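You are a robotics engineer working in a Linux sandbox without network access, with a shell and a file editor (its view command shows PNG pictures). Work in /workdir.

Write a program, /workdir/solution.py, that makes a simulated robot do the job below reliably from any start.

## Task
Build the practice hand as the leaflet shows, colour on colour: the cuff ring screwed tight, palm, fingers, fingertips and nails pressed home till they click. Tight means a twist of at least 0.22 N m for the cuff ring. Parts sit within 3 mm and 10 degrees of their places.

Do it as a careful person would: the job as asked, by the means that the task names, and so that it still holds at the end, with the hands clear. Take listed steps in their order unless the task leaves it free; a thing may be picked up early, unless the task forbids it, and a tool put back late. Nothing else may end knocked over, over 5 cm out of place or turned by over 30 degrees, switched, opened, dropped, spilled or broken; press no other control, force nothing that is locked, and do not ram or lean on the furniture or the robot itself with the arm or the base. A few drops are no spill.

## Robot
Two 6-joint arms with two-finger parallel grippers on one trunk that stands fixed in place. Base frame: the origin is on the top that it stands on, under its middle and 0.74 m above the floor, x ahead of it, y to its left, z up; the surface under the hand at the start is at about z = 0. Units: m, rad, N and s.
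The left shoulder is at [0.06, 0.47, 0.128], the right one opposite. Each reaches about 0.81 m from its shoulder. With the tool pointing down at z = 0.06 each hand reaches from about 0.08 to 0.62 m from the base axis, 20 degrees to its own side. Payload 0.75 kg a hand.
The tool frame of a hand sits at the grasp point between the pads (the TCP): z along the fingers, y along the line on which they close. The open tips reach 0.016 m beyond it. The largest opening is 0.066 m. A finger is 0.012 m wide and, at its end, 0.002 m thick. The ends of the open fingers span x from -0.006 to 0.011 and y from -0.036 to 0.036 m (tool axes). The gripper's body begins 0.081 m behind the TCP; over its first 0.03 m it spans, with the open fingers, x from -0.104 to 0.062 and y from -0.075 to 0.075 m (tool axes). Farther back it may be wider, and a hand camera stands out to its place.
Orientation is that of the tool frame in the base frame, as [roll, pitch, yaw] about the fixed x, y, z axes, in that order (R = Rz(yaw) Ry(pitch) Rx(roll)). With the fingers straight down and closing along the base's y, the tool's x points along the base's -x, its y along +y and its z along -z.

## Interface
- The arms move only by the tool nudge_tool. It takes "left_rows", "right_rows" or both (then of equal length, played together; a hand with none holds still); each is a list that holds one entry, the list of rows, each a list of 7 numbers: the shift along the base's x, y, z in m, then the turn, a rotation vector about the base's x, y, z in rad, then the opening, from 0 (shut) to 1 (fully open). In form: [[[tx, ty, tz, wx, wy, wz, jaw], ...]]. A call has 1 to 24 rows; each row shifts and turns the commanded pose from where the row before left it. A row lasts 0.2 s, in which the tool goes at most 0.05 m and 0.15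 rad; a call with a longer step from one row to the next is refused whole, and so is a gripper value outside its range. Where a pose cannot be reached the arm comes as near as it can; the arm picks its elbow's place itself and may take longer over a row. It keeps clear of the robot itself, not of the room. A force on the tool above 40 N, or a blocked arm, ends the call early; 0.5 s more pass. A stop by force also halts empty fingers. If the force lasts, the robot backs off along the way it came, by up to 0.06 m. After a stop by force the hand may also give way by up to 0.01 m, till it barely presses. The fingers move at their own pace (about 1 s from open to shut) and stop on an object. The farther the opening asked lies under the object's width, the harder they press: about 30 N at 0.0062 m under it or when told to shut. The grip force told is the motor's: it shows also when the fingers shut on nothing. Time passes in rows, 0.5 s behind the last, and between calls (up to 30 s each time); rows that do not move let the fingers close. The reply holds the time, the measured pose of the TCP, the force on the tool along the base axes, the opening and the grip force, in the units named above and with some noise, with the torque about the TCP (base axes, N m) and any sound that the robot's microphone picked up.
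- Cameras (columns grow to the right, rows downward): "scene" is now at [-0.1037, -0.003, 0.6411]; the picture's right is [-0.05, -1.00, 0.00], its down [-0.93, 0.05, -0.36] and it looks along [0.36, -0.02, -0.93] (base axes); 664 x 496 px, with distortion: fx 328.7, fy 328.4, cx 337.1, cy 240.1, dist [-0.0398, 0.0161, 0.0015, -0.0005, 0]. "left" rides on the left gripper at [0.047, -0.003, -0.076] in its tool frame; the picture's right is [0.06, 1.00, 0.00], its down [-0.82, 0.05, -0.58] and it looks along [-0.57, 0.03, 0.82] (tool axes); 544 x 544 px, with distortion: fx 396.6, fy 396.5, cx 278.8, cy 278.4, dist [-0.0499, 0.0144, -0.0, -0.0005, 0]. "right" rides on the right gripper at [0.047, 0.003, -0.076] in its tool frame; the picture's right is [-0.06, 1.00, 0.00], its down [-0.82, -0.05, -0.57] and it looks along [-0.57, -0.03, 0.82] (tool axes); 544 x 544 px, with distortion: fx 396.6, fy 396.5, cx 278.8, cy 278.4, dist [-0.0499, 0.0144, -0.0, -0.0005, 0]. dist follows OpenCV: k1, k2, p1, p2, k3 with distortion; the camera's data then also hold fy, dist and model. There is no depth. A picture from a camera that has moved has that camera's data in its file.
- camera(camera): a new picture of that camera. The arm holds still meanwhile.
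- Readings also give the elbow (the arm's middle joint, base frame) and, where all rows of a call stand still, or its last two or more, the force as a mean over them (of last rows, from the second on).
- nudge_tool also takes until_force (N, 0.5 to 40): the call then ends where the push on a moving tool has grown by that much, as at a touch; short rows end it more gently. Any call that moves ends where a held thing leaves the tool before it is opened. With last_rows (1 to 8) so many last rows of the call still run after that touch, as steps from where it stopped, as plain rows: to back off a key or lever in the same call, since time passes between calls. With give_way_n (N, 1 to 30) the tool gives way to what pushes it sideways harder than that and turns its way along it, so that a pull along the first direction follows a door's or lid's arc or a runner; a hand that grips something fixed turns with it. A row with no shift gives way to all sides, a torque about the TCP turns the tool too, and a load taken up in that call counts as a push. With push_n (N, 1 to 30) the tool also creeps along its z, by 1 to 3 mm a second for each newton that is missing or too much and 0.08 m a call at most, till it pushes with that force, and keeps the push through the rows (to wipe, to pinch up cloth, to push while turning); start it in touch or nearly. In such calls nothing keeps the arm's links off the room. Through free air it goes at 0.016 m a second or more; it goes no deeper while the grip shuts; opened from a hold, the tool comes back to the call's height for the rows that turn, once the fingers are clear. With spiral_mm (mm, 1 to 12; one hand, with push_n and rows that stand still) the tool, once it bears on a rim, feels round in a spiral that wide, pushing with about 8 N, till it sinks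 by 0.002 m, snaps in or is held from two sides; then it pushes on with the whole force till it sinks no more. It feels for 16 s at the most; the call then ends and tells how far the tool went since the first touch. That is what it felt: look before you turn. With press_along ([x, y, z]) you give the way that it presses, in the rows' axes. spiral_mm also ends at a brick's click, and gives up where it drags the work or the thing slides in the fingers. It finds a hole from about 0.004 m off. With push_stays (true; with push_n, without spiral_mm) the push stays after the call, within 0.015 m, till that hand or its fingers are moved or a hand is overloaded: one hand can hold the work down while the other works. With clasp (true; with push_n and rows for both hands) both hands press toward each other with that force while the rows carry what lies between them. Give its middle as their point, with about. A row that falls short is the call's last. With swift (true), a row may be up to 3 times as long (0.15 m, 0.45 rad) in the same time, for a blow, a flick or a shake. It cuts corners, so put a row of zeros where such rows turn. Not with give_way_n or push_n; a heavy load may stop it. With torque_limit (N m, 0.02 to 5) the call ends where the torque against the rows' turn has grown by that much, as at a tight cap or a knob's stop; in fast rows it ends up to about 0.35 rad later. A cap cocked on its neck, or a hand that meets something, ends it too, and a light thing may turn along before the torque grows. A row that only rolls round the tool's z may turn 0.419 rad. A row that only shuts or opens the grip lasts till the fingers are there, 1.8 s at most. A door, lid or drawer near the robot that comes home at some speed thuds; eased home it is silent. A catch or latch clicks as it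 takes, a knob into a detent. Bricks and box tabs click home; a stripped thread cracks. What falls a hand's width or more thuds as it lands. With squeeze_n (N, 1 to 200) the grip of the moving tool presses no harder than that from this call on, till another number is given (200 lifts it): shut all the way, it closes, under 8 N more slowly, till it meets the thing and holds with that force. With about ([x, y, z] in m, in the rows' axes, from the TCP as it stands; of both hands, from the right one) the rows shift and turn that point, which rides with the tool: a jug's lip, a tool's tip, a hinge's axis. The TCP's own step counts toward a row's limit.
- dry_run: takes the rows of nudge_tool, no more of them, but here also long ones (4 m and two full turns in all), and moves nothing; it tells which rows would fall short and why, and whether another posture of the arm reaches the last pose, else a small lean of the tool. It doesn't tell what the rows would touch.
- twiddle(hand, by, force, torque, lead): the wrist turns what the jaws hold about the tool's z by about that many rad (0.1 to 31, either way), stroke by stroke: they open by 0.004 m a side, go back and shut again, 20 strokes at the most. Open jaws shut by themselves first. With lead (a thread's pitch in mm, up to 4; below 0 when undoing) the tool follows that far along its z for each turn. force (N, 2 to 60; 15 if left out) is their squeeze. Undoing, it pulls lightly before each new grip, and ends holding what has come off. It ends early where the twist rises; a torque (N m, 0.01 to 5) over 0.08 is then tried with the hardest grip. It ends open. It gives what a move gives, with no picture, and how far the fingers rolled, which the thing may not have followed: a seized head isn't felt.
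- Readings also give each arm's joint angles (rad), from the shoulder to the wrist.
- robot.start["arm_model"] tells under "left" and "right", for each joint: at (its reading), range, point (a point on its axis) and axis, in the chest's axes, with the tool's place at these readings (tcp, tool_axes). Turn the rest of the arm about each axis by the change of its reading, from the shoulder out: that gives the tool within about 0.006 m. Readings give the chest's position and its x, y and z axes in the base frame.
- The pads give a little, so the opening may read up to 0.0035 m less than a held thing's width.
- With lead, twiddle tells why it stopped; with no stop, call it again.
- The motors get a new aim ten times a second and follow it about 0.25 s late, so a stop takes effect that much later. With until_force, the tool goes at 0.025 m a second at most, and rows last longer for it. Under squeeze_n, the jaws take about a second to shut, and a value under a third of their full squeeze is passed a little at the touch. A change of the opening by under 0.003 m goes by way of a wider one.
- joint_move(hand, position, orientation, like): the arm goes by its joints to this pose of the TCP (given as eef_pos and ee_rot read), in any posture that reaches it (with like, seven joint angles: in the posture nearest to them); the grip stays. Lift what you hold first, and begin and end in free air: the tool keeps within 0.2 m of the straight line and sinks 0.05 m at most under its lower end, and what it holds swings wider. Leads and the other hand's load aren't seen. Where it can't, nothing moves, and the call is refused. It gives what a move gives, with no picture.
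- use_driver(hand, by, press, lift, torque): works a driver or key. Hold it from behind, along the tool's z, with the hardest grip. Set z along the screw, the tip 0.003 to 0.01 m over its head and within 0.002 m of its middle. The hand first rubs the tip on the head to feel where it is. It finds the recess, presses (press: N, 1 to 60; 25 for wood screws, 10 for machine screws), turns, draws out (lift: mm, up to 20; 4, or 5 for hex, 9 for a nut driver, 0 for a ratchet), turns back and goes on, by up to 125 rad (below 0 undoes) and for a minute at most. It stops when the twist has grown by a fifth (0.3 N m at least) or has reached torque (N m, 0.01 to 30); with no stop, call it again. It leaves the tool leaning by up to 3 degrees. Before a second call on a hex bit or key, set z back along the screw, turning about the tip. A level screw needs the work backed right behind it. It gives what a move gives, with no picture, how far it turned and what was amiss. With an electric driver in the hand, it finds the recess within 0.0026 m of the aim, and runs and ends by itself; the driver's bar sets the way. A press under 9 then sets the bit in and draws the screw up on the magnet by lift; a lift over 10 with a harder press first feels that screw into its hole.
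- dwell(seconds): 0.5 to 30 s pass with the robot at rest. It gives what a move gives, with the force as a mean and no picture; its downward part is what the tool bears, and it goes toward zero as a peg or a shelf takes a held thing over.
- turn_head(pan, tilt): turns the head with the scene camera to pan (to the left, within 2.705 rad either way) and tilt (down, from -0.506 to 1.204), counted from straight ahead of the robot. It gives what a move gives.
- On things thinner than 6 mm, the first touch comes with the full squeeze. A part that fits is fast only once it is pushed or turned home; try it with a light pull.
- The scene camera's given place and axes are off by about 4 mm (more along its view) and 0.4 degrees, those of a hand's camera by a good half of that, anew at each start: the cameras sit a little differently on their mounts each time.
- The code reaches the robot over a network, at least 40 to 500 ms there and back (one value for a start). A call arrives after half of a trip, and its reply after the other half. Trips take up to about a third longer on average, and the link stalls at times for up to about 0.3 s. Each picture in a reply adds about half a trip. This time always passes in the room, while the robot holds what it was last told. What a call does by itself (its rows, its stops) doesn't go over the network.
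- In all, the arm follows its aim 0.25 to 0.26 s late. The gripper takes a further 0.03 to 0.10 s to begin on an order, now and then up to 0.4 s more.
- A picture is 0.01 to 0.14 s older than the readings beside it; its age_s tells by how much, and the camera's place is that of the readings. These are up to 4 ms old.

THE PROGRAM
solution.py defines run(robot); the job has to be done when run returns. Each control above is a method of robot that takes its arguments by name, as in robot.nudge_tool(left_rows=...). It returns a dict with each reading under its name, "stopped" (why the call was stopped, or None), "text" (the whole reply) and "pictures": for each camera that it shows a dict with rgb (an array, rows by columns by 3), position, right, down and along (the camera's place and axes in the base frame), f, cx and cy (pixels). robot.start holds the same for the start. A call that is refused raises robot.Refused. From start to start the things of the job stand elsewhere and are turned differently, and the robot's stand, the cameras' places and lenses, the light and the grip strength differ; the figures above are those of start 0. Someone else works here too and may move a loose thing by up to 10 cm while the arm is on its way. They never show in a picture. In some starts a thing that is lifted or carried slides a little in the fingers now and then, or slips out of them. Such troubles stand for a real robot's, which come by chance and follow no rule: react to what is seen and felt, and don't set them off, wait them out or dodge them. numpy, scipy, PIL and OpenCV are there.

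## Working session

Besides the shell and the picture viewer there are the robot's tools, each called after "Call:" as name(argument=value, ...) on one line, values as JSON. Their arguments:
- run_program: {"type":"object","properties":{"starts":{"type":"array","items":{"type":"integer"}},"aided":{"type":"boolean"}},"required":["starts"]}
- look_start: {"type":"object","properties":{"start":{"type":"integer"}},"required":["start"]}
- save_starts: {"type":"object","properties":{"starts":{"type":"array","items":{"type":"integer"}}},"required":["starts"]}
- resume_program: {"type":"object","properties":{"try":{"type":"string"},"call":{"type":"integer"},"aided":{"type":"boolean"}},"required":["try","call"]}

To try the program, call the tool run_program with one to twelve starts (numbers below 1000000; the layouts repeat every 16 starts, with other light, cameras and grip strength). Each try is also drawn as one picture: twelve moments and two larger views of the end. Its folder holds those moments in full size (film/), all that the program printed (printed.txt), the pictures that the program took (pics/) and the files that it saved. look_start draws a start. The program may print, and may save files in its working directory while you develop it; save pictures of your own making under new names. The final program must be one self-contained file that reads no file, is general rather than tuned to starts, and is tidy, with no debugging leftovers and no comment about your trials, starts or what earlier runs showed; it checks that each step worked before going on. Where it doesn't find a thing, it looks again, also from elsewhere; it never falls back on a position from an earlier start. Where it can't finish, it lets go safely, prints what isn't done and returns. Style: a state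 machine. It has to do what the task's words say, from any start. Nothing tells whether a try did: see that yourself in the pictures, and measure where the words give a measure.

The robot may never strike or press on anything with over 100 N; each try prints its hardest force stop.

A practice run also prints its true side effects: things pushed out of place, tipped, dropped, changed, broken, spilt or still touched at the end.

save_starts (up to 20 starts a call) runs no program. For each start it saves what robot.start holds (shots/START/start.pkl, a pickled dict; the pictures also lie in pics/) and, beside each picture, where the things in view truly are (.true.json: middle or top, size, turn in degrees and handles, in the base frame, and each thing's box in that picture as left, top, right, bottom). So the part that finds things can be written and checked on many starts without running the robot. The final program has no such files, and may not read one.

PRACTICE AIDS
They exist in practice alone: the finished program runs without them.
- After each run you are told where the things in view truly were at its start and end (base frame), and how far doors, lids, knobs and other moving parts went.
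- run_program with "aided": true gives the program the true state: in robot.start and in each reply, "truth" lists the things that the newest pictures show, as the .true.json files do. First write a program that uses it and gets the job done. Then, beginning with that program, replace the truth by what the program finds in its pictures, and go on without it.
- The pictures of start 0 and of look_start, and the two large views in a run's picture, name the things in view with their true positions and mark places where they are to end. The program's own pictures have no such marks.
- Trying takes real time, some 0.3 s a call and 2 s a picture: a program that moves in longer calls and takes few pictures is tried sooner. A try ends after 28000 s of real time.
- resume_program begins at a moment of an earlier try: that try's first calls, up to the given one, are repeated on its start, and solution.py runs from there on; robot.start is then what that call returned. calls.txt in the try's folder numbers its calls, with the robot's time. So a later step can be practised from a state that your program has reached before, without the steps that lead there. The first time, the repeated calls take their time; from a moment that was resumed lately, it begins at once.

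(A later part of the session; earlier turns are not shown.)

```bash
cd /workdir; cat src/c_see.py
```

```text
# ---------------------------------------------------------------- pictures

# For each stuff: hue (degrees in the log-colour plane), its tolerance, least and most
# colourfulness, least and most brightness against the table.
LOOKS = np.array([
    (0, 999, -9, 9, -9, 9),          # any
    (-38, 19, 0.16, 1.15, 0.1, 9),   # skin
    (0, 999, -9, 0.2, 0.33, 9),      # white
    (0, 999, -9, 0.28, -9, 0.6),     # dark
    (0, 999, -9, 0.22, -9, 9),       # metal
    (0, 999, -9, 9, -9, 0.55),       # hole
    (3, 22, 0.36, 9, -9, 9),         # red
    (-78, 18, 0.46, 9, 0.1, 9),      # yellow
    (-150, 38, 0.2, 9, -9, 9),       # green
    (122, 38, 0.24, 9, -9, 9),       # blue
    (54, 28, 0.26, 9, -9, 9),        # purple
    (-76, 18, 0.3, 9, -9, 9),        # gold
    (0, 999, -9, 0.28, -9, 0.4),     # jaw
], np.float32)
GAMMA = 2.0
SHAPE_ERROR = np.array([0.00012] * 3 + [0.3 * DEG] * 3 + [1, 1])


def ramp(x, width):
    return np.clip(0.5 + x / width, 0, 1)


def camera_pose(picture):
    axes = np.column_stack([picture[k] for k in ("right", "down", "along")])
    return pose(picture["position"], Rotation.from_matrix(axes).as_matrix())


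class View:
    """One picture, white-balanced. Its camera has the pose eye on a carrier."""

    def __init__(self, picture, carrier, eye):
        self.carrier, self.eye = carrier, eye
        self.f = np.array([picture["f"], picture.get("fy", picture["f"])])
        self.centre = np.array([picture["cx"], picture["cy"]])
        self.dist = np.array(picture.get("dist", np.zeros(5)), float)
        rgb = np.asarray(picture["rgb"], np.float32)[..., :3]
        self.size = np.array(rgb.shape[1::-1])
        sample = rgb[::4, ::4].reshape(-1, 3) + 1
        pale = sample[(sample.max(1) < 1.22 * sample.min(1)) & (sample.max(1) < 252)]
        bright = pale[pale.sum(1) >= 0.8 * np.percentile(pale.sum(1), 92)] if len(pale) > 200 else sample
        self.white = np.median(bright, axis=0)
        self.rgb = cv2.GaussianBlur(rgb * (200 / self.white).astype(np.float32), (0, 0), 0.6)
        self.masks = {}

    @property
    def T(self):
        return self.carrier.T @ self.eye

    def pixels(self, points):
        """Where points in the camera's frame show."""
        x, y = (points[:, :2] / np.maximum(points[:, 2:], 0.01)).T
        k1, k2, p1, p2 = self.dist[:4]
        r = np.minimum(x * x + y * y, 2.0)
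        k = 1 + k1 * r + k2 * r * r
        return self.centre + self.f * np.c_[x * k + 2 * p1 * x * y + p2 * (r + 2 * x * x),
                                            y * k + 2 * p2 * x * y + p1 * (r + 2 * y * y)]

    def project(self, points):
        return self.pixels(carry(inv(self.T), np.atleast_2d(points)))

    def rays(self, pixels):
        K = np.array([[self.f[0], 0, self.centre[0]], [0, self.f[1], self.centre[1]], [0, 0, 1]])
        xy = cv2.undistortPoints(np.array(pixels, float).reshape(-1, 1, 2), K, self.dist)[:, 0]
        rays = np.c_[xy, np.ones(len(xy))] @ self.T[:3, :3].T
        return rays / norm(rays)[:, None]

    def on_plane(self, pixels, z):
        rays = self.rays(pixels)
        return self.T[:3, 3] + rays * ((z - self.T[2, 3]) / np.minimum(rays[:, 2:], -0.02))

    def mask(self, stuff):
        if stuff not in self.masks:
            if "traits" not in self.masks:
                self.masks["traits"] = traits(self.rgb)
            self.masks[stuff] = likeness(self.masks["traits"], LOOKS[stuff])
        return self.masks[stuff]


def traits(rgb):
    logs = np.log(np.maximum(rgb, 0) + 8)
    a, b = logs[..., 0] - logs[..., 1], logs[..., 2] - logs[..., 1]
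    return np.degrees(np.arctan2(b, a)), np.hypot(a, b), rgb.mean(-1) / 200


def likeness(seen, look):
    hue, strength, light = seen
    off = np.abs((hue - look[0] + 180) % 360 - 180)
    return (ramp(look[1] - off, 10) * ramp(strength - look[2], 0.12) * ramp(look[3] - strength, 0.15)
            * ramp(light - look[4], 0.12) * ramp(look[5] - light, 0.2))


class Body:
    """A shape at a pose: in the base frame, or in the frame of what it is on (a body or a hand)."""

    def __init__(self, shape, T, on=None):
        self.shape, self.T, self.on = shape, T, on
        self.mute = False
        self.match = self.seen = 0.0

    @property
    def place(self):
        return self.T if self.on is None else self.on.place @ self.T

    @property
    def middle(self):
        return carry(self.place, self.shape.middle)

    def chain(self):
        return [self] + ([] if self.on is None else self.on.chain())

    def shift(self, step):
        self.T = nudged(self.T, step)


class Drawing:
    """The bodies as the view should show them, painted far to near."""

    def __init__(self, view, bodies):
        clouds, rows, count = [], [], 0
        for b, body in enumerate(bodies):
            s, T = body.shape, inv(view.T) @ body.place
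            eye = inv(T)[:3, 3]
            cloud = carry(T, s.points)
            facing = ((eye - s.points[s.start]) * s.normal).sum(1) >= 0
            shown = facing & (np.minimum.reduceat(cloud[:, 2], s.start) > 0.012)
            far = np.abs(s.height - eye[2]) - s.ahead - (s.stuff == JAW)
            rows.append(np.c_[far, s.start + count, s.end + count, s.stuff, s.surface_of + 1000 * b,
                              s.trust * (not body.mute), np.full(len(far), b)][shown])
            clouds.append(cloud)
            count += len(cloud)
        self.cloud = np.concatenate(clouds)
        self.uv = np.clip(view.pixels(self.cloud), -1500, 2000).astype(np.float32)
        rows = np.concatenate(rows)
        rows = np.r_[[[9, 0, 0, ANY, -1, 0, -1]], rows[np.argsort(-rows[:, 0], kind="stable")]]
        self.stuff, self.surface, self.body = rows[:, [3, 4, 6]].T.astype(int)
        self.trust = rows[:, 5]
        self.ranks = np.zeros(view.size[::-1], np.uint16)
        self.hulls = []
        fixed = np.round(self.uv * 16).astype(np.int32)
        for rank, (start, end) in enumerate(rows[1:, 1:3].astype(int).tolist(), 1):
            hull = cv2.convexHull(self.uv[start:end], returnPoints=False)[:, 0] + start
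            cv2.fillConvexPoly(self.ranks, fixed[hull], rank, 8, 4)
            if self.trust[rank] > 0 and len(hull) > 2:
                self.hulls.append((rank, hull))

    def rank_at(self, uv):
        u, v = np.round(uv).astype(int).T
        return self.ranks[np.clip(v, 0, self.ranks.shape[0] - 1), np.clip(u, 0, self.ranks.shape[1] - 1)]

    def edges(self, pitch=3.0):
        """Points along the visible edges, with their outward normals and the stuff on both sides."""
        if not self.hulls:
            return None
        a = np.concatenate([h for _, h in self.hulls])
        sizes = np.array([len(h) for _, h in self.hulls])
        following = np.arange(1, len(a) + 1)
        following[np.cumsum(sizes) - 1] -= sizes
        b, rank = a[following], np.repeat([r for r, _ in self.hulls], sizes)
        along = (self.uv[b] - self.uv[a]).astype(float)
        length = norm(along) + 1e-9
        reach = np.cumsum(length)
        at = np.arange(pitch / 2, reach[-1], pitch)
        k = np.searchsorted(reach, at)
        t = (1 - (reach[k] - at) / length[k])[:, None]
        a, b, rank = a[k], b[k], rank[k]
        uv = self.uv[a] + t * along[k]
        normal = along[k][:, ::-1] * (1, -1) / length[k][:, None]
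        inner, outer = self.rank_at(uv - 1.2 * normal), self.rank_at(uv + 1.6 * normal)
        keep = ((self.surface[inner] == self.surface[rank]) & (outer < rank)
                & (self.surface[outer] != self.surface[rank])
                & (self.stuff[self.rank_at(uv + 5 * normal)] != JAW)
                & (uv > 6).all(1) & (uv < np.array(self.ranks.shape[::-1]) - 7).all(1))
        a, b, t, rank, outer = a[keep], b[keep], t[keep], rank[keep], outer[keep]
        return dict(uv=uv[keep], normal=normal[keep], point=self.cloud[a] * (1 - t) + self.cloud[b] * t,
                    inside=self.stuff[rank], outside=self.stuff[outer], trust=self.trust[rank],
                    body=self.body[rank])


def find_edges(view, edges, reach):
    """How far along its normal each edge point truly shows (pixels), and how sure that is."""
    steps = np.arange(-reach - 3, reach + 3.1, 0.5, dtype=np.float32)
    line = edges["uv"][:, None] + steps[None, :, None] * edges["normal"][:, None]
    side = edges["normal"][:, None, ::-1] * (1, -1)
    colours = sum(cv2.remap(view.rgb, (line + k * side).astype(np.float32), None, cv2.INTER_LINEAR,
                            borderMode=cv2.BORDER_REPLICATE) for k in (-1, 0, 1)) / 3
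    n = len(steps)
    light = (np.maximum(colours, 0) / 200) ** GAMMA
    slope = norm(light[:, 7:n - 3] - light[:, 3:n - 7])
    contrast = norm(colours[:, 7:n - 3] - colours[:, 3:n - 7])[:, 1:-1]
    seen = traits(colours)
    inner = likeness(seen, LOOKS[edges["inside"]].T[..., None])
    outer = likeness(seen, LOOKS[edges["outside"]].T[..., None])
    unknown = ((edges["outside"] == ANY) & np.isin(edges["inside"], (SKIN, DARK, GOLD)))[:, None]
    outer = np.where(unknown, 1 - 0.7 * inner, outer)
    mid, before, after = slope[:, 1:-1], slope[:, :-2], slope[:, 2:]
    fits = (0.08 + 0.92 * np.maximum(inner[:, 2:n - 10], inner[:, :n - 12])) \
        * (0.08 + 0.92 * np.maximum(outer[:, 10:n - 2], outer[:, 12:]))
    score = (mid >= before) * (mid > after) * contrast ** 2 / (contrast ** 2 + 18 ** 2) * fits
    best = np.argmax(score * np.exp(-0.7 * (steps[6:-6] / reach) ** 2), axis=1)
    row = np.arange(len(best))
    mid, before, after = mid[row, best], before[row, best], after[row, best]
    offset = steps[6:-6][best] + 0.25 * np.clip((after - before) / (2 * mid - before - after + 1e-6), -1, 1)
    return offset, score[row, best]


def pixel_gradient(view, edges):
    """Pixels along each edge's normal for a metre that its point moves in the camera's frame."""
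    X = edges["point"]
    xy = X[:, :2] / X[:, 2:]
    n = edges["normal"] * view.f / X[:, 2:] * (1 + 2 * view.dist[0] * (xy ** 2).sum(1, keepdims=True))
    return np.c_[n, -(n * xy).sum(1)]


def sway_of(loose, points, moved):
    """How frames at the points shift and turn as the loose things do; moved says which thing carries which."""
    J = np.zeros((len(points), 6, 6 * len(loose)))
    for k, thing in enumerate(loose):
        place, part = thing.place, J[..., 6 * k:6 * k + 6]
        axes = place[:3, :3] @ thing.T[:3, :3].T
        part[:, :3, :3] = part[:, 3:, 3:] = axes
        part[:, :3, 3:] = np.cross(axes.T, points[:, None] - place[:3, 3]).transpose(0, 2, 1)
        part *= moved[k][:, None, None]
    return J


def fit(view, bodies, loose, prior, reaches, starts=None):
    """Moves the loose things till the bodies' edges lie on the picture's. The first of them carries
    the camera; prior is their joint covariance. Gives the whole step and the new covariance.
    Each body may show a little stouter or more askew than drawn: that says nothing of its pose."""
    starts = starts or [thing.T for thing in loose]
    shown, size = [k for k, body in enumerate(bodies) if not body.mute], 6 * len(loose)
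    moves = np.array([[thing in bodies[k].chain() for k in shown] for thing in loose], float)
    moves[0] -= 1
    H = H0 = np.eye(size + 8 * len(shown))
    H0[:size, :size] = np.linalg.inv(prior)
    for body in bodies:
        body.match = body.seen = 0.0
    for reach in reaches:
        edges = Drawing(view, bodies).edges()
        if edges is None or len(edges["uv"]) < 8:
            break
        offset, score = find_edges(view, edges, reach)
        g, owner = pixel_gradient(view, edges) @ view.T[:3, :3].T, np.searchsorted(shown, edges["body"])
        middles, skin = np.array([bodies[k].middle for k in shown]), edges["inside"] == SKIN
        stout = (edges["outside"] != edges["inside"]) * np.hypot(0.25, np.where(skin, 0.15, 0.04) * MM * norm(g))
        J = np.zeros((len(g), len(shown), 8))
        J[np.arange(len(g)), owner] = np.c_[g, np.cross(carry(view.T, edges["point"]) - middles[owner], g),
                                            stout * skin, stout * ~skin]
        J = J.reshape(len(g), -1)
        M = np.c_[np.pad(sway_of(loose, middles, moves), ((0, 0), (0, 2), (0, 0))).reshape(-1, size),
                  np.diag(np.tile(SHAPE_ERROR, len(shown)))]
        pull = H0[:, :size] @ np.concatenate([gap(T0, thing.T) for T0, thing in zip(starts, loose)])
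        left = offset
        for width in np.array([0.8, 0.5, 0.3, 0.3]) * reach:
            w = score * edges["trust"] / (1 + (left / width) ** 2) ** 2
            H = H0 + M.T @ (J.T @ (J * w[:, None])) @ M
            step = np.linalg.solve(H, pull + M.T @ (J.T @ (w * offset)))
            left = offset - J @ (M @ step)
        for k, thing in enumerate(loose):
            thing.T = nudged(thing.T, step[6 * k:6 * k + 6])
        good = np.minimum(score / 0.4, 1) * np.exp(-0.5 * (left / 0.8) ** 2)
        plain = edges["trust"] * np.where(edges["inside"] == edges["outside"], 0.25, 1)
        for k in shown:
            rows = edges["body"] == k
            bodies[k].seen = plain[rows].sum()
            bodies[k].match = (good * plain)[rows].sum() / (bodies[k].seen + 1e-6)
    return np.concatenate([gap(thing.T, T0) for T0, thing in zip(starts, loose)]), np.linalg.inv(H)[:size, :size]


def coverage(view, bodies, body, stuff):
    """The share of the body's drawn stuff that has this colour in the picture."""
    drawing = Drawing(view, bodies)
    drawn = ((drawing.body == bodies.index(body)) & (drawing.stuff == stuff))[drawing.ranks]
    return view.mask(stuff)[drawn].sum() / (drawn.sum() + 20)


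def slide(view, bodies, moving, reach):
    """The shift in the picture, up to reach pixels, that best lays the moving bodies' colours on it."""
    drawing = Drawing(view, bodies)
    stuff = drawing.stuff[drawing.ranks]
    shown = np.array([not b.mute and b in moving for b in bodies] + [False])[drawing.body][drawing.ranks]
    if shown.sum() < 20:
        return np.zeros(2), 0.0
    x, y, w, h = cv2.boundingRect(cv2.dilate(shown.astype(np.uint8), np.ones((13, 13), np.uint8)))
    stuff, shown = stuff[y:y + h, x:x + w], shown[y:y + h, x:x + w]
    total, full = 0.0, 1e-6
    for kind in np.unique(stuff[shown]):
        if kind in (ANY, METAL, HOLE) or kind == WHITE and SKIN in stuff[shown]:
            continue
        inside = ((stuff == kind) & shown).astype(np.uint8)
        around = cv2.dilate(inside, np.ones((11, 11), np.uint8)) * (stuff != kind) * (stuff != JAW)
        core = cv2.erode(inside, np.ones((15, 15), np.uint8))
        weight = 3.0 if RED <= kind <= PURPLE else 1.0 if kind != DARK else 0.5
        pattern = weight * (inside - 0.8 * core - 0.6 * around).astype(np.float32)
        seen = cv2.copyMakeBorder(view.mask(kind), reach, reach, reach, reach, cv2.BORDER_REPLICATE)
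        total = total + cv2.matchTemplate(seen[y:y + h + 2 * reach, x:x + w + 2 * reach], pattern, cv2.TM_CCORR)
        full += pattern[pattern > 0].sum()
    if np.isscalar(total):
        return np.zeros(2), 0.0
    steps = np.arange(-reach, reach + 1) / reach
    score = total / full - 0.12 * (steps[:, None] ** 2 + steps ** 2)
    v, u = np.unravel_index(np.argmax(score), score.shape)
    return np.array([u - reach, v - reach], float), total[v, u] / full
```

```bash
cd /workdir; cat src/d_arm.py
```

```text
# ---------------------------------------------------------------- the arms

UPPER_ARM = np.array([0.05955, 0.0, 0.3])
FOREARM, HAND = 0.3, 0.2
LOWEST = np.array([-3.05, -1.81, 0.04, -3.05, 0.15, -3.05])
HIGHEST = np.array([3.05, 1.22, 3.1, 3.05, 2.199, 3.05])
STIFFNESS = np.array([43.0, 265.0, 227.0, 10.0, 37.0, 10.4])       # N m per rad
SAG = np.array([0.0, 2.23, 2.12, 12.0, 8.8, 0.0]) * DEG            # per metre that the hand's weight has as a lever
SLACK = np.array([0.31, 0.04, 0.02, 0.1, 0.08, 0.32]) * DEG        # what a joint's friction holds back without load
OPENING = 0.066
DOWN = np.diag([-1.0, 1.0, -1.0])


class Trouble(Exception):
    """A step did not go as planned."""


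class Unreachable(Trouble):
    """No way leads there."""


def links(shoulder, q):
    """The tool's pose, and a point on each joint's axis and that axis."""
    waist = rot_z(q[..., 0])
    upper = waist @ rot_y(q[..., 1])
    fore = upper @ rot_y(q[..., 2]) @ rot_z(q[..., 3])
    tool = fore @ rot_y(q[..., 4]) @ rot_z(q[..., 5])
    elbow = shoulder + upper @ UPPER_ARM
    wrist = elbow + FOREARM * fore[..., 2]
    root = shoulder + 0 * elbow
    return (pose(wrist + HAND * tool[..., 2], tool), np.stack([root, root, elbow, wrist, wrist, wrist], -2),
            np.stack([waist[..., 2], waist[..., 1], waist[..., 1], fore[..., 2], fore[..., 1], tool[..., 2]], -2))


def jacobian(shoulder, q, point):
    _, points, axes = links(shoulder, q)
    return np.r_[np.cross(axes, point - points).T, axes.T]


def joints_for(shoulder, T):
    """The joint angles for one pose or many; NaN where the arm is too short."""
    R = T[..., :3, :3]
    w = T[..., :3, 3] - HAND * R[..., 2] - shoulder
    waist, out = np.arctan2(w[..., 1], w[..., 0]), np.hypot(w[..., 0], w[..., 1])
    upper, crook = norm(UPPER_ARM), np.arctan2(UPPER_ARM[0], UPPER_ARM[2])
    c = ((w * w).sum(-1) - upper ** 2 - FOREARM ** 2) / (2 * upper * FOREARM)
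    bend = np.arccos(np.where(np.abs(c) < 1, c, np.nan))
    lift = np.arctan2(out, w[..., 2]) - np.arctan2(FOREARM * np.sin(bend), upper + FOREARM * np.cos(bend))
    cw, sw, cp, sp = np.cos(waist), np.sin(waist), np.cos(lift + bend), np.sin(lift + bend)
    x, y, z = (np.einsum("...i,...ij->...j", np.stack(axis, -1), R)
               for axis in ((cw * cp, sw * cp, -sp), (-sw, cw, 0 * cw), (cw * sp, sw * sp, cp)))
    return np.stack([waist, lift - crook, bend + crook, np.arctan2(y[..., 2], x[..., 2]),
                     np.arccos(np.clip(z[..., 2], -1, 1)), np.arctan2(z[..., 1], -z[..., 0])], -1)


def lag_of(q):
    """How far the command must lead the joints against the arm's weight, and how much more against friction."""
    T, points, _ = links(np.zeros(3), q)
    sag = SAG * jacobian(np.zeros(3), q, points[3] + 0.03 * T[:3, 2])[2]
    return sag, SLACK + 0.64 * np.abs(sag)


def leeway(q):
    """How far the joints are from their limits, a stretched elbow counting as one."""
    return np.nan_to_num(np.minimum(np.minimum(q - LOWEST, HIGHEST - q).min(-1), q[..., 2] - 0.5), nan=-9)


class Belief:
    """The joint covariance of all that is estimated. Each owner holds its own mean and can shift it."""

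    def __init__(self):
        self.slots, self.P = {}, np.zeros((0, 0))

    def reset(self, owner, spread):
        if owner not in self.slots:
            self.slots[owner] = slice(len(self.P), len(self.P) + len(spread))
            self.P = np.pad(self.P, (0, len(spread)))
        self.fade(owner, np.zeros(len(spread)), spread)

    def drop(self, owner):
        slot = self.slots.pop(owner)
        self.P = np.delete(np.delete(self.P, slot, 0), slot, 1)
        size = slot.stop - slot.start
        self.slots = {other: s if s.start < slot.start else slice(s.start - size, s.stop - size)
                      for other, s in self.slots.items()}

    def fade(self, owner, keep, spread):
        slot = self.slots[owner]
        self.P[slot] *= keep[:, None]
        self.P[:, slot] *= keep
        self.P[slot, slot] += covariance(spread)

    def loosen(self, owner, spread):
        self.fade(owner, np.ones(len(spread)), spread)

    def spread(self, owner):
        return np.sqrt(np.diag(self.P)[self.slots[owner]])

    def map(self, owners):
        """How the owners' poses follow from the state."""
        G = np.zeros((6 * len(owners), len(self.P)))
        for k, owner in enumerate(owners):
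            G[6 * k:6 * k + 6, self.slots[owner]] = owner.sway()
        return G

    def learn(self, G, prior, step, posterior):
        gain = np.linalg.solve(prior, G @ self.P).T
        self.P -= gain @ (prior - posterior) @ gain.T
        self.P = (self.P + self.P.T) / 2
        change = gain @ step
        for owner, slot in self.slots.items():
            owner.shift(change[slot])


def covariance(spread):
    spread = np.asarray(spread, float)
    return np.diag(spread ** 2) if spread.ndim == 1 else spread


class Ears:
    """Counts the clicks of parts going home and the pops of parts coming loose."""

    def __init__(self):
        self.clicks = self.pops = 0

    @property
    def holding(self):
        return self.clicks - self.pops

    def listen(self, reply):
        for heard in re.findall(r"heard: (.*)", reply["text"]):
            self.clicks += len(re.findall(r"\b(snap|click)", heard))
            self.pops += len(re.findall(r"\bpop", heard))
        return reply


class Arm:
    """One arm. T is the true pose of its jaws: the readings, with the errors learnt so far."""

    PLAY = 0.12 * DEG

    def __init__(self, robot, side, belief, ears):
        self.robot, self.side, self.belief, self.ears = robot, side, belief, ears
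        start = robot.start
        self.shoulder = np.array(start["chest position"]) + start["arm_model"][side]["point"][1]
        self.unlearn()
        self.bias, self.jaw, self.held, self.q, self.aim = np.zeros(6), 1.0, None, None, None
        self.jaws, self.refusals = Body(None, np.eye(4), self), []
        self.take(start)
        self.eye = inv(self.told) @ camera_pose(start["pictures"][side])

    def unlearn(self):
        self.offsets, self.play, self.flange = np.zeros(6), np.zeros(6), pose([0.0016, 0.0009, 0.001])
        self.belief.reset(self, np.r_[np.array([1.5, 1, 1, 3.5, 2, 3]) * DEG, [self.PLAY] * 6,
                                      [1.2 * MM] * 3, [0.25 * DEG] * 3])

    @property
    def place(self):
        return self.T

    def chain(self):
        return [self]

    def shift(self, step):
        self.offsets, self.play = self.offsets + step[:6], self.play + step[6:12]
        self.flange = nudged(self.flange, step[12:])
        self.T = self.pose_at(self.q)

    def sway(self):
        J = jacobian(self.shoulder, self.q + self.offsets, self.T[:3, 3])
        return np.c_[J, J, np.kron(np.eye(2), self.T[:3, :3])]

    def pose_at(self, q):
        return links(self.shoulder, q + self.offsets + self.play)[0] @ self.flange

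    def joints_at(self, T):
        """The joint readings at which the jaws truly have this pose."""
        return joints_for(self.shoulder, T @ inv(self.flange)) - self.offsets - self.play

    def take(self, reply):
        self.reply = reply
        self.force, self.torque = np.array(reply[self.side + "_wrist_force"]), np.array(reply[self.side + "_torque"])
        self.width = reply[self.side + "_grip_width"]
        self.jaws.shape = jaws_shape(self.width)
        turn = Rotation.from_euler("xyz", reply[self.side + "_ee_rot"]).as_matrix()
        self.is_at(pose(reply[self.side + "_eef_pos"], turn))

    def is_at(self, told):
        self.told = told
        q = joints_for(self.shoulder, told)
        if np.isnan(q).any():
            q = self.q
        if self.q is not None:
            keep = np.exp(-np.abs(q - self.q).max() / 0.15 - 0.01)
            self.play = self.play * keep
            self.belief.fade(self, np.r_[np.ones(6), [keep] * 6, np.ones(6)],
                             np.r_[[0.02 * DEG * (1 - keep)] * 6, [self.PLAY * np.sqrt(1 - keep ** 2)] * 6, np.zeros(6)])
        self.q = q
        self.T = self.pose_at(q)

    def call(self, tool, **arguments):
        self.take(self.ears.listen(getattr(self.robot, tool)(**arguments)))

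    def sync(self):
        """Sets the command to a known pose: the one at which the arm stays where it is."""
        self.aim, self.bias = self.q + lag_of(self.q)[0], np.zeros(6)
        T = links(self.shoulder, self.aim)[0]
        try:
            self.call("joint_move", hand=self.side, position=T[:3, 3].tolist(),
                      orientation=Rotation.from_matrix(T[:3, :3]).as_euler("xyz").tolist(),
                      like=self.reply[self.side + "_joint angles"])
        except self.robot.Refused:
            pass

    def send(self, rows, **options):
        """False if the torque limit ended the rows; any other stop is trouble."""
        for k in range(0, len(rows), 24):
            self.call("nudge_tool", **{self.side + "_rows": [np.array(rows[k:k + 24]).tolist()]}, **options)
            stop, text = self.reply["stopped"], self.reply["text"]
            if stop or "would meet" in text:
                self.aim = self.q.copy()
                if "now the measured one" not in text:
                    self.sync()
                if not stop:
                    self.refusals.append(self.q)
                    raise Unreachable(f"the {self.side} arm would meet the robot")
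                if "torque" not in stop:
                    raise Trouble(f"the {self.side} arm was stopped: {stop}")
                return False
        return True

    def command(self, aims, jaw=None, pace=1.0, rest=0, **options):
        """Takes the command through these joint angles."""
        self.jaw = self.jaw if jaw is None else jaw
        rows = []
        for a, b in zip([self.aim] + list(aims), aims):
            count = 1
            while True:
                poses = links(self.shoulder, np.linspace(a, b, count + 1))[0]
                steps = np.array([gap(B, A) for A, B in zip(poses, poses[1:])])
                over = max(norm(steps[:, :3]).max() / 0.047, norm(steps[:, 3:]).max() / 0.143,
                           np.abs(b - a).max() / count / 0.2) / pace
                if over <= 1:
                    break
                count = int(np.ceil(count * over))
            rows += [np.r_[step, self.jaw] for step in steps]
        self.aim = np.array(aims[-1])
        return self.send(rows + [np.r_[np.zeros(6), self.jaw]] * rest, **options)

    def follow(self, path, free=True, **options):
        """Takes the joints through these readings, with the command ahead of their friction and sag.
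        What error is left after moves through free air, as from a load, is learnt as a bias."""
        sag, slack = lag_of(self.q)
        aims, lead = [], np.clip((self.aim - self.q - sag - self.bias) / slack, -1, 1)
        for last, q in zip([self.q] + list(path), path):
            way, (sag, slack) = np.clip((q - last) / (0.12 * DEG), -1, 1), lag_of(q)
            lead = lead + np.abs(way) * (np.sign(way) - lead)
            aims.append(q + sag + self.bias + lead * slack)
        self.command(aims, **options)
        if free and np.abs(self.q - q).max() < 1.5 * DEG:
            self.bias = self.bias + 0.25 * (q - self.q) * (np.abs(way) == 1)

    def line(self, T, pitch=0.02):
        """Joint readings along the straight way to T."""
        step = gap(T, self.T)
        count = int(np.ceil(max(norm(step[:3]) / pitch, norm(step[3:]) / (5 * pitch), 1)))
        return [self.joints_at(nudged(self.T, step * k / count)) for k in range(1, count + 1)]

    def go(self, T, pitch=0.02, **options):
        path = self.line(T, pitch)
        if leeway(np.array(path)).min() < -0.1:
            raise Unreachable(f"the {self.side} arm is at the end of a joint")
        self.follow(path, **options)

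    def settle(self, T, point, tolerance, tries):
        """Repeats a move till this point of the tool is at its place. False if it stays far off."""
        def error():
            return norm((carry(T, point) - carry(self.T, point)) * (1, 1, 0.4))

        for _ in range(tries):
            if error() > tolerance:
                self.go(T)
        return error() < 0.0025

    def give(self, point, force):
        """How far each soft joint gives under a force at the point."""
        return jacobian(self.shoulder, self.q, point)[:3].T @ force / STIFFNESS

    def push(self, point, force):
        self.command([self.aim + self.give(point, force)])

    def relax(self, bearing=0.0):
        """Takes all force off the tool, but for so many newtons downward."""
        self.command([self.q + lag_of(self.q)[0] + self.bias + self.give(self.T[:3, 3], -bearing * UP)])

    def roll(self, angle, sink=0.0, **options):
        """Turns the last joint alone (clockwise, looking along the fingers), going down a little."""
        aim = joints_for(self.shoulder, shifted(links(self.shoulder, self.aim)[0], -sink * UP))
        return self.command([np.r_[aim[:5], self.aim[5] + angle]], **options)

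    def grip(self, width):
        self.jaw = min(width / OPENING, 1.0)
        self.send([np.r_[np.zeros(6), self.jaw]] * 2)

    def picture(self):
        reply = self.ears.listen(self.robot.camera(camera=self.side))
        return View(reply["pictures"][self.side], self, self.eye)
```

```bash
cd /workdir; cat src/e_world.py src/f_space.py
```

```text
# ---------------------------------------------------------------- what is where

# Spreads of a pose: three of its place, three of its turn.
STANDING = np.array([0.006, 0.006, 0.0002, 0.15 * DEG, 0.15 * DEG, 4 * DEG])
LYING = np.array([0.006, 0.006, 0.0012, 5 * DEG, 5 * DEG, 5 * DEG])
SEATED = np.array([0.0002, 0.0002, 0.0002, 0.3 * DEG, 0.3 * DEG, 1.5 * DEG])
CAMERA_ERROR = np.array([0.0001] * 3 + [0.05 * DEG] * 3)
GOOD_MATCH = 0.5
STEPS = [["wrist"], ["ring"], ["palm"]] + [[f"{colour} {kind}" for colour in COLOURS] for kind in ("finger", "tip", "nail")]
PARTS = [name for step in STEPS for name in step]
CLICKING = PARTS[2:]


@lru_cache(None)
def shape_of(name, covered=()):
    colour, _, kind = name.rpartition(" ")
    if kind == "leaflet":
        return leaflet_shape()
    if kind == "board":
        return board_shape(colour == "nail")
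    if colour:
        return dict(finger=finger_shape, tip=tip_shape, nail=nail_shape)[kind](colour, covered)
    return dict(base=base_shape, wrist=wrist_shape, ring=ring_shape, palm=palm_shape)[kind](covered)


def seat_of(name):
    """The part that this one goes on, and its pose there."""
    colour, _, kind = name.rpartition(" ")
    if kind == "wrist":
        return "base", pose([0, 0, DIM["base"][3] * MM])
    if kind == "ring":
        return "base", pose([0, 0, 0.019])
    if kind == "palm":
        return "wrist", pose(np.array([-0.65, 0, DIM["wrist"][8] + 0.25]) * MM)
    if kind == "finger":
        x, z, _ = DIM[colour + " stub"]
        return "palm", pose(np.array([x, 0, z + 0.2]) * MM)
    if kind == "tip":
        x, z = DIM[colour + " finger"][2:]
        return colour + " finger", pose(np.array([x, 0, z]) * MM)
    _, _, z, _, _, y = DIM[colour + " tip"]
    return colour + " tip", pose(np.array([0, -y, z]) * MM)


def slot_of(k):
    """The pose of a nail in one of the board's slots."""
    pitch, row, top = DIM["nail board"]
    return pose(np.array([(k - 2) * pitch, row, top]) * MM)


class Thing(Body):
    def __init__(self, name, T=None, on=None):
        super().__init__(shape_of(name), T, on)
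        self.name = name
        self.colour, _, self.kind = name.rpartition(" ")

    @staticmethod
    def sway():
        return np.eye(6)

    @property
    def least_match(self):
        """The jaws shade what they hold."""
        return 0.42 if isinstance(self.on, Arm) else 0.6 if self.kind == "base" else GOOD_MATCH

    def shows(self, view, bodies):
        """Whether the last fit has found it. The gloss on a nail blurs its edges, so there its colour counts too."""
        hue = 0.4 * coverage(view, bodies, self, PAINT[self.colour]) if self.kind == "nail" else 0
        return self.seen >= 8 and self.match + hue >= self.least_match


class Head:
    """The scene camera. T is its true pose, as far as the things found with the hands' cameras tell."""

    def __init__(self, robot):
        self.robot, self.T = robot, camera_pose(robot.start["pictures"]["scene"])

    @property
    def place(self):
        return self.T

    def picture(self):
        return View(self.robot.camera(camera="scene")["pictures"]["scene"], self, np.eye(4))


class World:
    """The things found so far. The arms also keep clear of strangers (posts where something stands that is not
    known yet) and of ghosts (the places on the hand of parts that have gone missing from there)."""

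    def __init__(self, robot):
        self.robot, self.belief, self.ears, self.things, self.strangers = robot, Belief(), Ears(), {}, []
        self.arms, self.head = [Arm(robot, side, self.belief, self.ears) for side in ("left", "right")], Head(robot)
        self.table, self.base_home, self.ghosts = None, None, {}

    def __getitem__(self, name):
        return self.things[name]

    def put(self, name, T, spread, on=None):
        thing = self.things.setdefault(name, Thing(name))
        thing.T, thing.on = T, on
        self.ghosts.pop(name, None)
        self.belief.reset(thing, spread)
        self.dress()
        return thing

    def forget(self, thing):
        self.ghosts.update({other.name: blocks_of(other.shape, other.place) for other in self.riders(thing)
                            if thing.name in PARTS and self.is_seated(thing.name)})
        for other in self.riders(thing):
            del self.things[other.name]
            self.belief.drop(other)
        self.dress()

    def riders(self, thing):
        """The thing and all that is on it."""
        return [other for other in self.things.values() if thing in other.chain()]

    def dress(self):
        """Leaves out of each shape the pegs and tabs that are hidden in another thing."""
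        for thing in self.things.values():
            hidden = [other.name for other in self.things.values() if other.on is thing]
            thing.shape = shape_of(thing.name, tuple(hidden + ["tab"] * (thing.kind == "nail" and isinstance(thing.on, Thing))))

    def is_seated(self, name):
        return name in self.things and getattr(self[name].on, "name", None) == seat_of(name)[0]

    @property
    def clicks_owed(self):
        """How many of the parts that have been put on are not clicked home, by what was heard."""
        return sum(map(self.is_seated, CLICKING)) - self.ears.holding

    def is_fast(self, thing):
        """Whether the thing is part of the hand and nothing of that has been heard to come loose."""
        return thing.name in PARTS and self.is_seated(thing.name) and self.is_seated("palm") and self.clicks_owed <= 0

    def find_jaws(self, arm):
        """Measures where the camera sits between the jaws."""
        view = arm.picture()
        fit(view, [arm.jaws], [arm, arm.jaws], covariance([1e-6] * 6 + [0.002] * 3 + [0.004] * 3), (14, 10, 6, 4, 3, 2))
        if arm.jaws.match > 0.3:
            arm.eye = inv(arm.jaws.T) @ arm.eye
        arm.jaws.T, arm.jaws.mute = np.eye(4), True

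    def in_sight(self, view, farthest=0.45):
        seen = []
        for thing in self.things.values():
            x = carry(inv(view.T), thing.middle)
            radius = norm(thing.shape.high - thing.shape.low) / 2
            if np.abs(x[:2]).max() < radius + 0.72 * x[2] + 0.02 and norm(x) < farthest + radius:
                seen.append(thing)
        return seen

    def backdrop(self, view, leave_out=()):
        """What the view shows, as bodies that only hide others."""
        bodies = [thing for thing in self.in_sight(view) if thing not in leave_out] + [view.carrier.jaws]
        for body in bodies:
            body.mute = True
        return bodies

    def look(self, view, subjects=(), alone=False):
        """Learns from a hand's picture, or alone from the subjects and what is joined to them.
        False, with nothing learnt, if a subject does not show as it should."""
        arm, bodies, roots = view.carrier, self.backdrop(view), [subject.chain()[-1] for subject in subjects]
        things = [thing for thing in bodies[:-1] if not alone or thing.chain()[-1] in roots]
        if any(subject not in things for subject in subjects):
            return False
        loose = [arm] + [t for t in self.things.values() if any(t in thing.chain() for thing in things)]
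        G = self.belief.map(loose)
        prior = G @ self.belief.P @ G.T + covariance(np.r_[CAMERA_ERROR, np.full(len(G) - 6, 1e-5)])
        starts = [thing.T for thing in loose]
        for subject in subjects:
            subject.mute = False
        left = line_up(view, bodies, loose, prior, subjects)
        reach = min(2.5 * max((blur(view, loose, left, subject) for subject in subjects), default=0), 24)
        if reach > 9:
            _, left = fit(view, bodies, loose, prior, (reach, 0.7 * reach, 0.5 * reach), starts)
        for thing in things:
            in_other_hand = isinstance(thing.chain()[-1], Arm) and thing.chain()[-1] is not arm
            thing.mute = thing not in subjects and (
                thing.kind == "leaflet" or in_other_hand or blur(view, loose, left, thing) > 7)
        fit(view, bodies, loose, prior, (8, 5, 3), starts)
        for thing in things:
            thing.mute = thing not in subjects and thing.match < GOOD_MATCH
        step, posterior = fit(view, bodies, loose, prior, (2.5, 2), starts)
        shows = [subject.shows(view, bodies) for subject in subjects]
        for thing, T in zip(loose, starts):
            thing.T = T
        if not all(shows):
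            return False
        self.belief.learn(G, prior, step, posterior)
        return True

    def doubt(self, thing, other):
        """The things that carry these two, their covariance, and how the one's origin moves against the other."""
        loose = list(dict.fromkeys(thing.chain() + other.chain()))
        G = self.belief.map(loose)
        moved = np.array([[(t in thing.chain()) - (t in other.chain())] for t in loose])
        return G, G @ self.belief.P @ G.T + 1e-12 * np.eye(len(G)), sway_of(loose, thing.place[None, :3, 3], moved)[0]

    def touch(self, thing, other, error, spread):
        """Learns from a touch that the thing is lower against the other than thought, by so much."""
        G, prior, J = self.doubt(thing, other)
        gain = prior @ J[2] / (J[2] @ prior @ J[2] + spread ** 2)
        self.belief.learn(G, prior, -gain * error, prior - np.outer(gain, J[2] @ prior))


def pixel_sway(view, loose, thing, point):
    """How a point of the thing moves in the picture as the loose things do."""
    uv = view.project(np.r_[[point], point + 1e-4 * np.eye(3)])
    moved = np.array([[(other in thing.chain()) - (k == 0)] for k, other in enumerate(loose)])
    return (uv[1:] - uv[0]).T / 1e-4 @ sway_of(loose, point[None], moved)[0, :3]


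def widest(J, prior):
    return np.sqrt(np.linalg.eigvalsh(J @ prior @ J.T)[-1])


def blur(view, loose, prior, thing):
    """By how many pixels the ends of the thing may be off."""
    ends = carry(thing.place, thing.shape.middle + np.outer((-0.4, 0.4), thing.shape.high - thing.shape.low))
    return max(widest(pixel_sway(view, loose, thing, end), prior) for end in ends)


def line_up(view, bodies, loose, prior, subjects):
    """A first, coarse step: each subject that may be far off is slid onto its colours. Gives the doubt left."""
    starts, step = [thing.T for thing in loose], np.zeros(len(prior))
    for subject in subjects:
        J = pixel_sway(view, loose, subject, subject.middle)
        if widest(J, prior) > 3.5:
            shift, score = slide(view, bodies, [subject], int(min(3 * widest(J, prior) + 4, 90)))
            if score > 0.35:
                gain = prior @ J.T @ np.linalg.inv(J @ prior @ J.T + 2.0 ** 2 * np.eye(2))
                step, prior = step + gain @ shift, prior - gain @ J @ prior
                for k, thing in enumerate(loose):
                    thing.T = nudged(starts[k], step[6 * k:6 * k + 6])
    return prior
# ---------------------------------------------------------------- keeping clear

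PLENTY = 0.03           # room beyond this is not measured
WIDE_BERTH = 0.016      # the room kept while travelling
PARKED = np.array([0.0, -0.3, 1.5, 0.0, 1.8, 0.0])
TIGHTEST = -0.003       # the margins may be used up by this much where there is no other way


def packed(x0, x1, y0, y1, z0, z1, radius=16):
    """Balls (middle, radius) that fill a box."""
    axes = [np.linspace(a + 0.8 * radius, b - 0.8 * radius, int(np.ceil((b - a) / (1.7 * radius))))
            for a, b in ((x0, x1), (y0, y1), (z0, z1))]
    middles = np.stack(np.meshgrid(*axes), -1).reshape(-1, 3)
    return np.c_[middles, np.full(len(middles), radius)] * MM


GRIPPER = np.r_[packed(-30, 26, -75, 75, -111, -84), np.array([(52, 0, -83, 12)]) * MM,
                packed(-102, -50, -24, 24, -136, -88), packed(-60, -20, -20, 20, -150, -110, 24),
                np.array([(0, 0, z, 36) for z in (-130, -160, -195)]) * MM]


def shut_jaw():
    table, points = np.array(DIM["jaw"]), []
    for z in (15.6, 10, 4, -3, -10, -19, -29, -40, -52, -66):
        x0, x1, inner, outer = (np.interp(-z, -table[:, 0], column) for column in table.T[1:])
        points += [(x, y, z) for x in (x0, (x0 + x1) / 2, x1) for y in (inner, outer)]
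    return np.array(points) * MM


SHUT_JAW = shut_jaw()


def jaw_points(width):
    """Points all over both jaws, for one opening or many."""
    points = SHUT_JAW + np.asarray(width)[..., None, None] * (0, 0.5, 0)
    return np.concatenate([points, points * (1, -1, 1)], -2)


def limb_balls(joints):
    """Middles and radii of balls along the upper arm and the forearm."""
    shoulder, elbow, wrist = (joints[..., k, None, :] for k in (0, 2, 3))
    up, out = np.array([0.55, 0.75, 1.0])[:, None], np.arange(1, 8)[:, None] / 8
    return (np.concatenate([shoulder + up * (elbow - shoulder), elbow + out * (wrist - elbow)], -2),
            np.array([45, 45, 62, 50, 36, 36, 38, 40, 38, 40]) * MM)


def from_segment(points, a, b):
    t = np.clip(((points - a) * (b - a)).sum(-1) / ((b - a) ** 2).sum(-1), 0, 1)
    return norm(points - a - t[..., None] * (b - a))


def blocks_of(shape, T):
    return [(T @ pose(block[:3]), block[3:6], block[6]) for block in shape.blocks]


def post(x, y, radius, low, high):
    return pose([x, y, (low + high) / 2]), (radius, radius, (high - low) / 2), radius


class Obstacles:
    """Blocks with rounded upright edges, each given by its pose, half sizes and that radius."""

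    def __init__(self, blocks):
        T = np.array([block[0] for block in blocks])
        half, self.radius = np.array([block[1] for block in blocks]), np.array([block[2] for block in blocks])
        self.turn, self.core = T[:, :3, :3], half - self.radius[:, None] * (1, 1, 0)
        self.origin = np.einsum("ki,kij->kj", T[:, :3, 3], self.turn)
        extent = np.einsum("kij,kj->ki", np.abs(self.turn), half)
        self.low, self.high = T[:, :3, 3] - extent, T[:, :3, 3] + extent

    def room(self, points, radii, plenty=PLENTY):
        """For each set of balls, the least gap to a block."""
        reach = np.max(radii) + plenty
        near = (points.min(1)[:, None] - reach < self.high) & (points.max(1)[:, None] + reach > self.low)
        room, pairs = np.full(len(points), plenty), np.argwhere(near.all(-1))
        for start in range(0, len(pairs), 1000):
            n, k = pairs[start:start + 1000].T
            x, y, z = np.moveaxis(np.abs(points[n] @ self.turn[k] - self.origin[k, None]) - self.core[k, None], -1, 0)
            flat = outside(x, y) - self.radius[k, None]
            np.minimum.at(room, n, (outside(flat, z) - radii).min(1))
        return room

    def hand_room(self, T, widths):
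        room = self.room(carry(T, GRIPPER[:, :3]), GRIPPER[:, 3] + 0.004)
        for width in widths:
            room = np.minimum(room, self.room(carry(T, jaw_points(width)), 0.001))
        return room


def outside(a, b):
    return np.sqrt(np.maximum(a, 0) ** 2 + np.maximum(b, 0) ** 2) + np.minimum(np.maximum(a, b), 0)


def furniture(world):
    """The table, the camera's pole and the arms' feet, with the margin that the robot itself keeps."""
    blocks = [(pose([0.2, 0, -0.1]), (2, 2, 0.1), 0), (pose([-0.06, 0, 0.25], rot_y(-19 * DEG)), (0.034, 0.034, 0.42), 0.034),
              post(0, 0, 0.062, 0, 0.05), post(0.006, 0, 0.044, 0, 0.1)]
    for arm in world.arms:
        x, y, _ = arm.shoulder
        blocks += [post(x, y, 0.12, 0, 0.09), post(x, y, 0.085, 0, 0.175),
                   (pose([x - 0.12, y, 0.04]), (0.09, 0.085, 0.04), 0.01)]
    return blocks


class Space(Obstacles):
    """The room that one arm has, with what it holds, among all but the things left out.
    Unless it is to move at once, the other arm will be parked by then."""

    def __init__(self, world, arm, leave_out=(), more=(), load=None, at_once=False):
        self.arm, self.load = arm, None
        blocks = furniture(world) + list(more) + world.strangers + sum(world.ghosts.values(), [])
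        for thing in world.things.values():
            if thing not in leave_out and arm not in thing.chain():
                blocks += blocks_of(thing.shape, thing.place)
        for other in world.arms:
            if other is not arm:
                T, joints, _ = links(other.shoulder, other.q + other.offsets if at_once else PARKED)
                balls = np.r_[np.column_stack(limb_balls(joints)), np.c_[carry(T, GRIPPER[:, :3]), GRIPPER[:, 3]],
                              [np.r_[carry(T, (0, 0, -0.035)), 0.055]]]
                blocks += [post(x, y, r, z - r, z + r) for x, y, z, r in balls]
        super().__init__(blocks)
        if load is not None:
            points = carry(load.T, load.shape.points)
            self.load = points[np.unique(np.round(points / 0.008), axis=0, return_index=True)[1]]

    def room_at(self, q, widths):
        """The room at each of these joint readings, with the jaws open by each of the widths."""
        arm = self.arm
        T, joints, _ = links(arm.shoulder, q + arm.offsets)
        T = T @ arm.flange
        middles, radii = limb_balls(joints)
        room = np.minimum(self.hand_room(T, widths), self.room(middles, radii + 0.004))
        if self.load is not None:
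            room = np.minimum(room, self.room(carry(T, self.load), 0.001))
        balls, radii = carry(T, GRIPPER[:-3, :3]), GRIPPER[:-3, 3]
        shoulder, elbow, wrist = (joints[:, k, None] for k in (0, 2, 3))
        own = np.minimum(from_segment(balls, shoulder, elbow) - 0.045, from_segment(balls, elbow, wrist) - 0.036)
        return np.min([room, 3 * (own - radii).min(1)] + [sweep(q, refused) - 0.012 for refused in arm.refusals], 0)

    def strain(self, poses, widths):
        """How awkward each way is: it leads through the poses in the first axis. Infinite if there is none."""
        shape = poses[0].shape[:-2]
        widths = np.array([np.broadcast_to(width, shape).ravel() for width in widths])
        q = self.arm.joints_at(np.reshape(poses, (len(poses), -1, 4, 4)))
        free = leeway(q).min(0)
        room = np.where((free > -0.02) & (np.ptp(q, axis=0).max(-1) < 1.2), PLENTY, -1)
        for stage in q:
            left = room > TIGHTEST
            if left.any():
                room[left] = np.minimum(room[left], self.room_at(stage[left], widths[:, left]))
        cost = (pinch(room) + 1.5 * np.clip(1 - free / 0.25, 0, 1) ** 2 + 12 * np.clip(0.75 - free / 0.08, 0, 1)
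                + 0.4 * np.sin(np.nan_to_num(q[0, :, 3])) ** 2)
        return cost.reshape(shape)

    def free_roll(self, T):
        """The ends of the longest roll that the open hand can make at this pose, as joint readings, or None."""
        q = np.tile(self.arm.joints_at(T), (59, 1))
        q[:, 5] = np.linspace(-2.9, 2.9, len(q))
        if leeway(q).min() < 0.02:
            return None
        blocked = np.flatnonzero(np.r_[True, self.room_at(q, [OPENING]) < 0.003, True])
        k = np.diff(blocked).argmax()
        return q[[blocked[k], blocked[k + 1] - 2]] if np.diff(blocked)[k] > 6 else None

    def clear(self, a, b, width, ends=()):
        """Whether the way from a to b keeps a wide berth, or a narrower one near the tight ends."""
        q = np.linspace(a, b, int(sweep(a, b) / 0.014) + 2)
        needed = np.full(len(q), WIDE_BERTH)
        for end, room in ends:
            needed = np.minimum(needed, room - 0.002 + 0.08 * sweep(q, end))
        return (self.room_at(q, [width]) >= needed).all()

    def way_out(self, q, width):
        """Joint readings along the best straight way from a tight place into the open, never getting tighter."""
        T, far = self.arm.pose_at(q), np.arange(0, 0.1, 0.005)
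        ways = np.array([UP, UP - T[:3, 2], -T[:3, 2]] + [UP + 0.4 * level(a) for a in np.arange(6) * 60 * DEG])
        paths = self.arm.joints_at(shifted(T, far[:, None] * (ways / norm(ways)[:, None])[:, None]))
        room = self.room_at(np.nan_to_num(paths).reshape(-1, 6), [width]).reshape(len(ways), -1)
        room = np.minimum(room, 0.75 * WIDE_BERTH)
        fine = (room > room[:, :1] - 0.001) & (leeway(paths) > -0.05) & (np.abs(paths - q).max(-1) < 0.8)
        merit = np.where(np.cumprod(fine, 1), room - 0.03 * far, -1)
        way, end = np.unravel_index(merit.argmax(), merit.shape)
        return list(paths[way, end:0:-5][::-1])

    def route(self, start, goal, width):
        """Joint readings that lead from start to goal round everything, or None."""
        leaving, arriving = self.way_out(start, width), self.way_out(goal, width)[::-1] + [goal]
        between = self.open_route(([start] + leaving)[-1], arriving[0], width)
        return between and leaving + between + arriving[1:]

    def open_route(self, start, goal, width):
        ends = list(zip((start, goal), self.room_at(np.array([start, goal]), [width])))
        if self.clear(start, goal, width, ends):
            return [goal]
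        random, nodes = np.random.default_rng(0), []
        for q in (start, goal):
            T = self.arm.pose_at(q)
            nodes += [self.arm.joints_at(shifted(T, far * (share * UP - (1 - share) * T[:3, 2])))
                      for far in (0.03, 0.07, 0.12, 0.2) for share in (0, 0.5, 1)]
            nodes += [np.r_[q[0], lift, elbow, q[3:]] for lift, elbow in ((-0.5, 1.7), (-0.1, 1.2), (-0.8, 1.5))]
        for count in (30, 150):
            nodes = np.array(nodes)
            nodes = nodes[leeway(nodes) > 0]
            a, b = nodes[random.integers(len(nodes), size=(2, count))]
            nodes = np.r_[nodes, a + random.random((count, 6)) * (b - a) + random.normal(size=(count, 6)) * 0.12]
            nodes = nodes[leeway(nodes) > 0]
            path = self.search(np.r_[[start, goal], nodes[self.room_at(nodes, [width]) > 0.3 * WIDE_BERTH]], width, ends)
            if path:
                return path
        return None

    def search(self, nodes, width, ends):
        """The shortest way from the first node to the second; links are checked only once they are wanted."""
        lengths, checked = sweep(nodes[:, None], nodes) + 0.08, set()
        for _ in range(250):
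            before = dijkstra(lengths, indices=1, return_predecessors=True)[1]
            if before[0] < 0:
                break
            path = [0]
            while path[-1] != 1:
                path.append(before[path[-1]])
            for a, b in zip(path, path[1:]):
                if (a, b) not in checked and not self.clear(nodes[a], nodes[b], width, ends):
                    lengths[a, b] = lengths[b, a] = np.inf
                    break
                checked.add((a, b))
            else:
                return list(nodes[path[1:]])
        return None


def pinch(room):
    cost = 3 * np.clip(1 - room / 0.007, 0, 1) ** 2 + 0.4 * np.clip(1 - room / 0.02, 0, 1)
    return np.where(room > TIGHTEST, cost + 10 * np.minimum(room, 0) / TIGHTEST, np.inf)


def sweep(a, b):
    """Roughly how far the hand's farthest point goes between two sets of joint angles."""
    return norm((a - b) * (0.55, 0.55, 0.45, 0.2, 0.22, 0.11))
```

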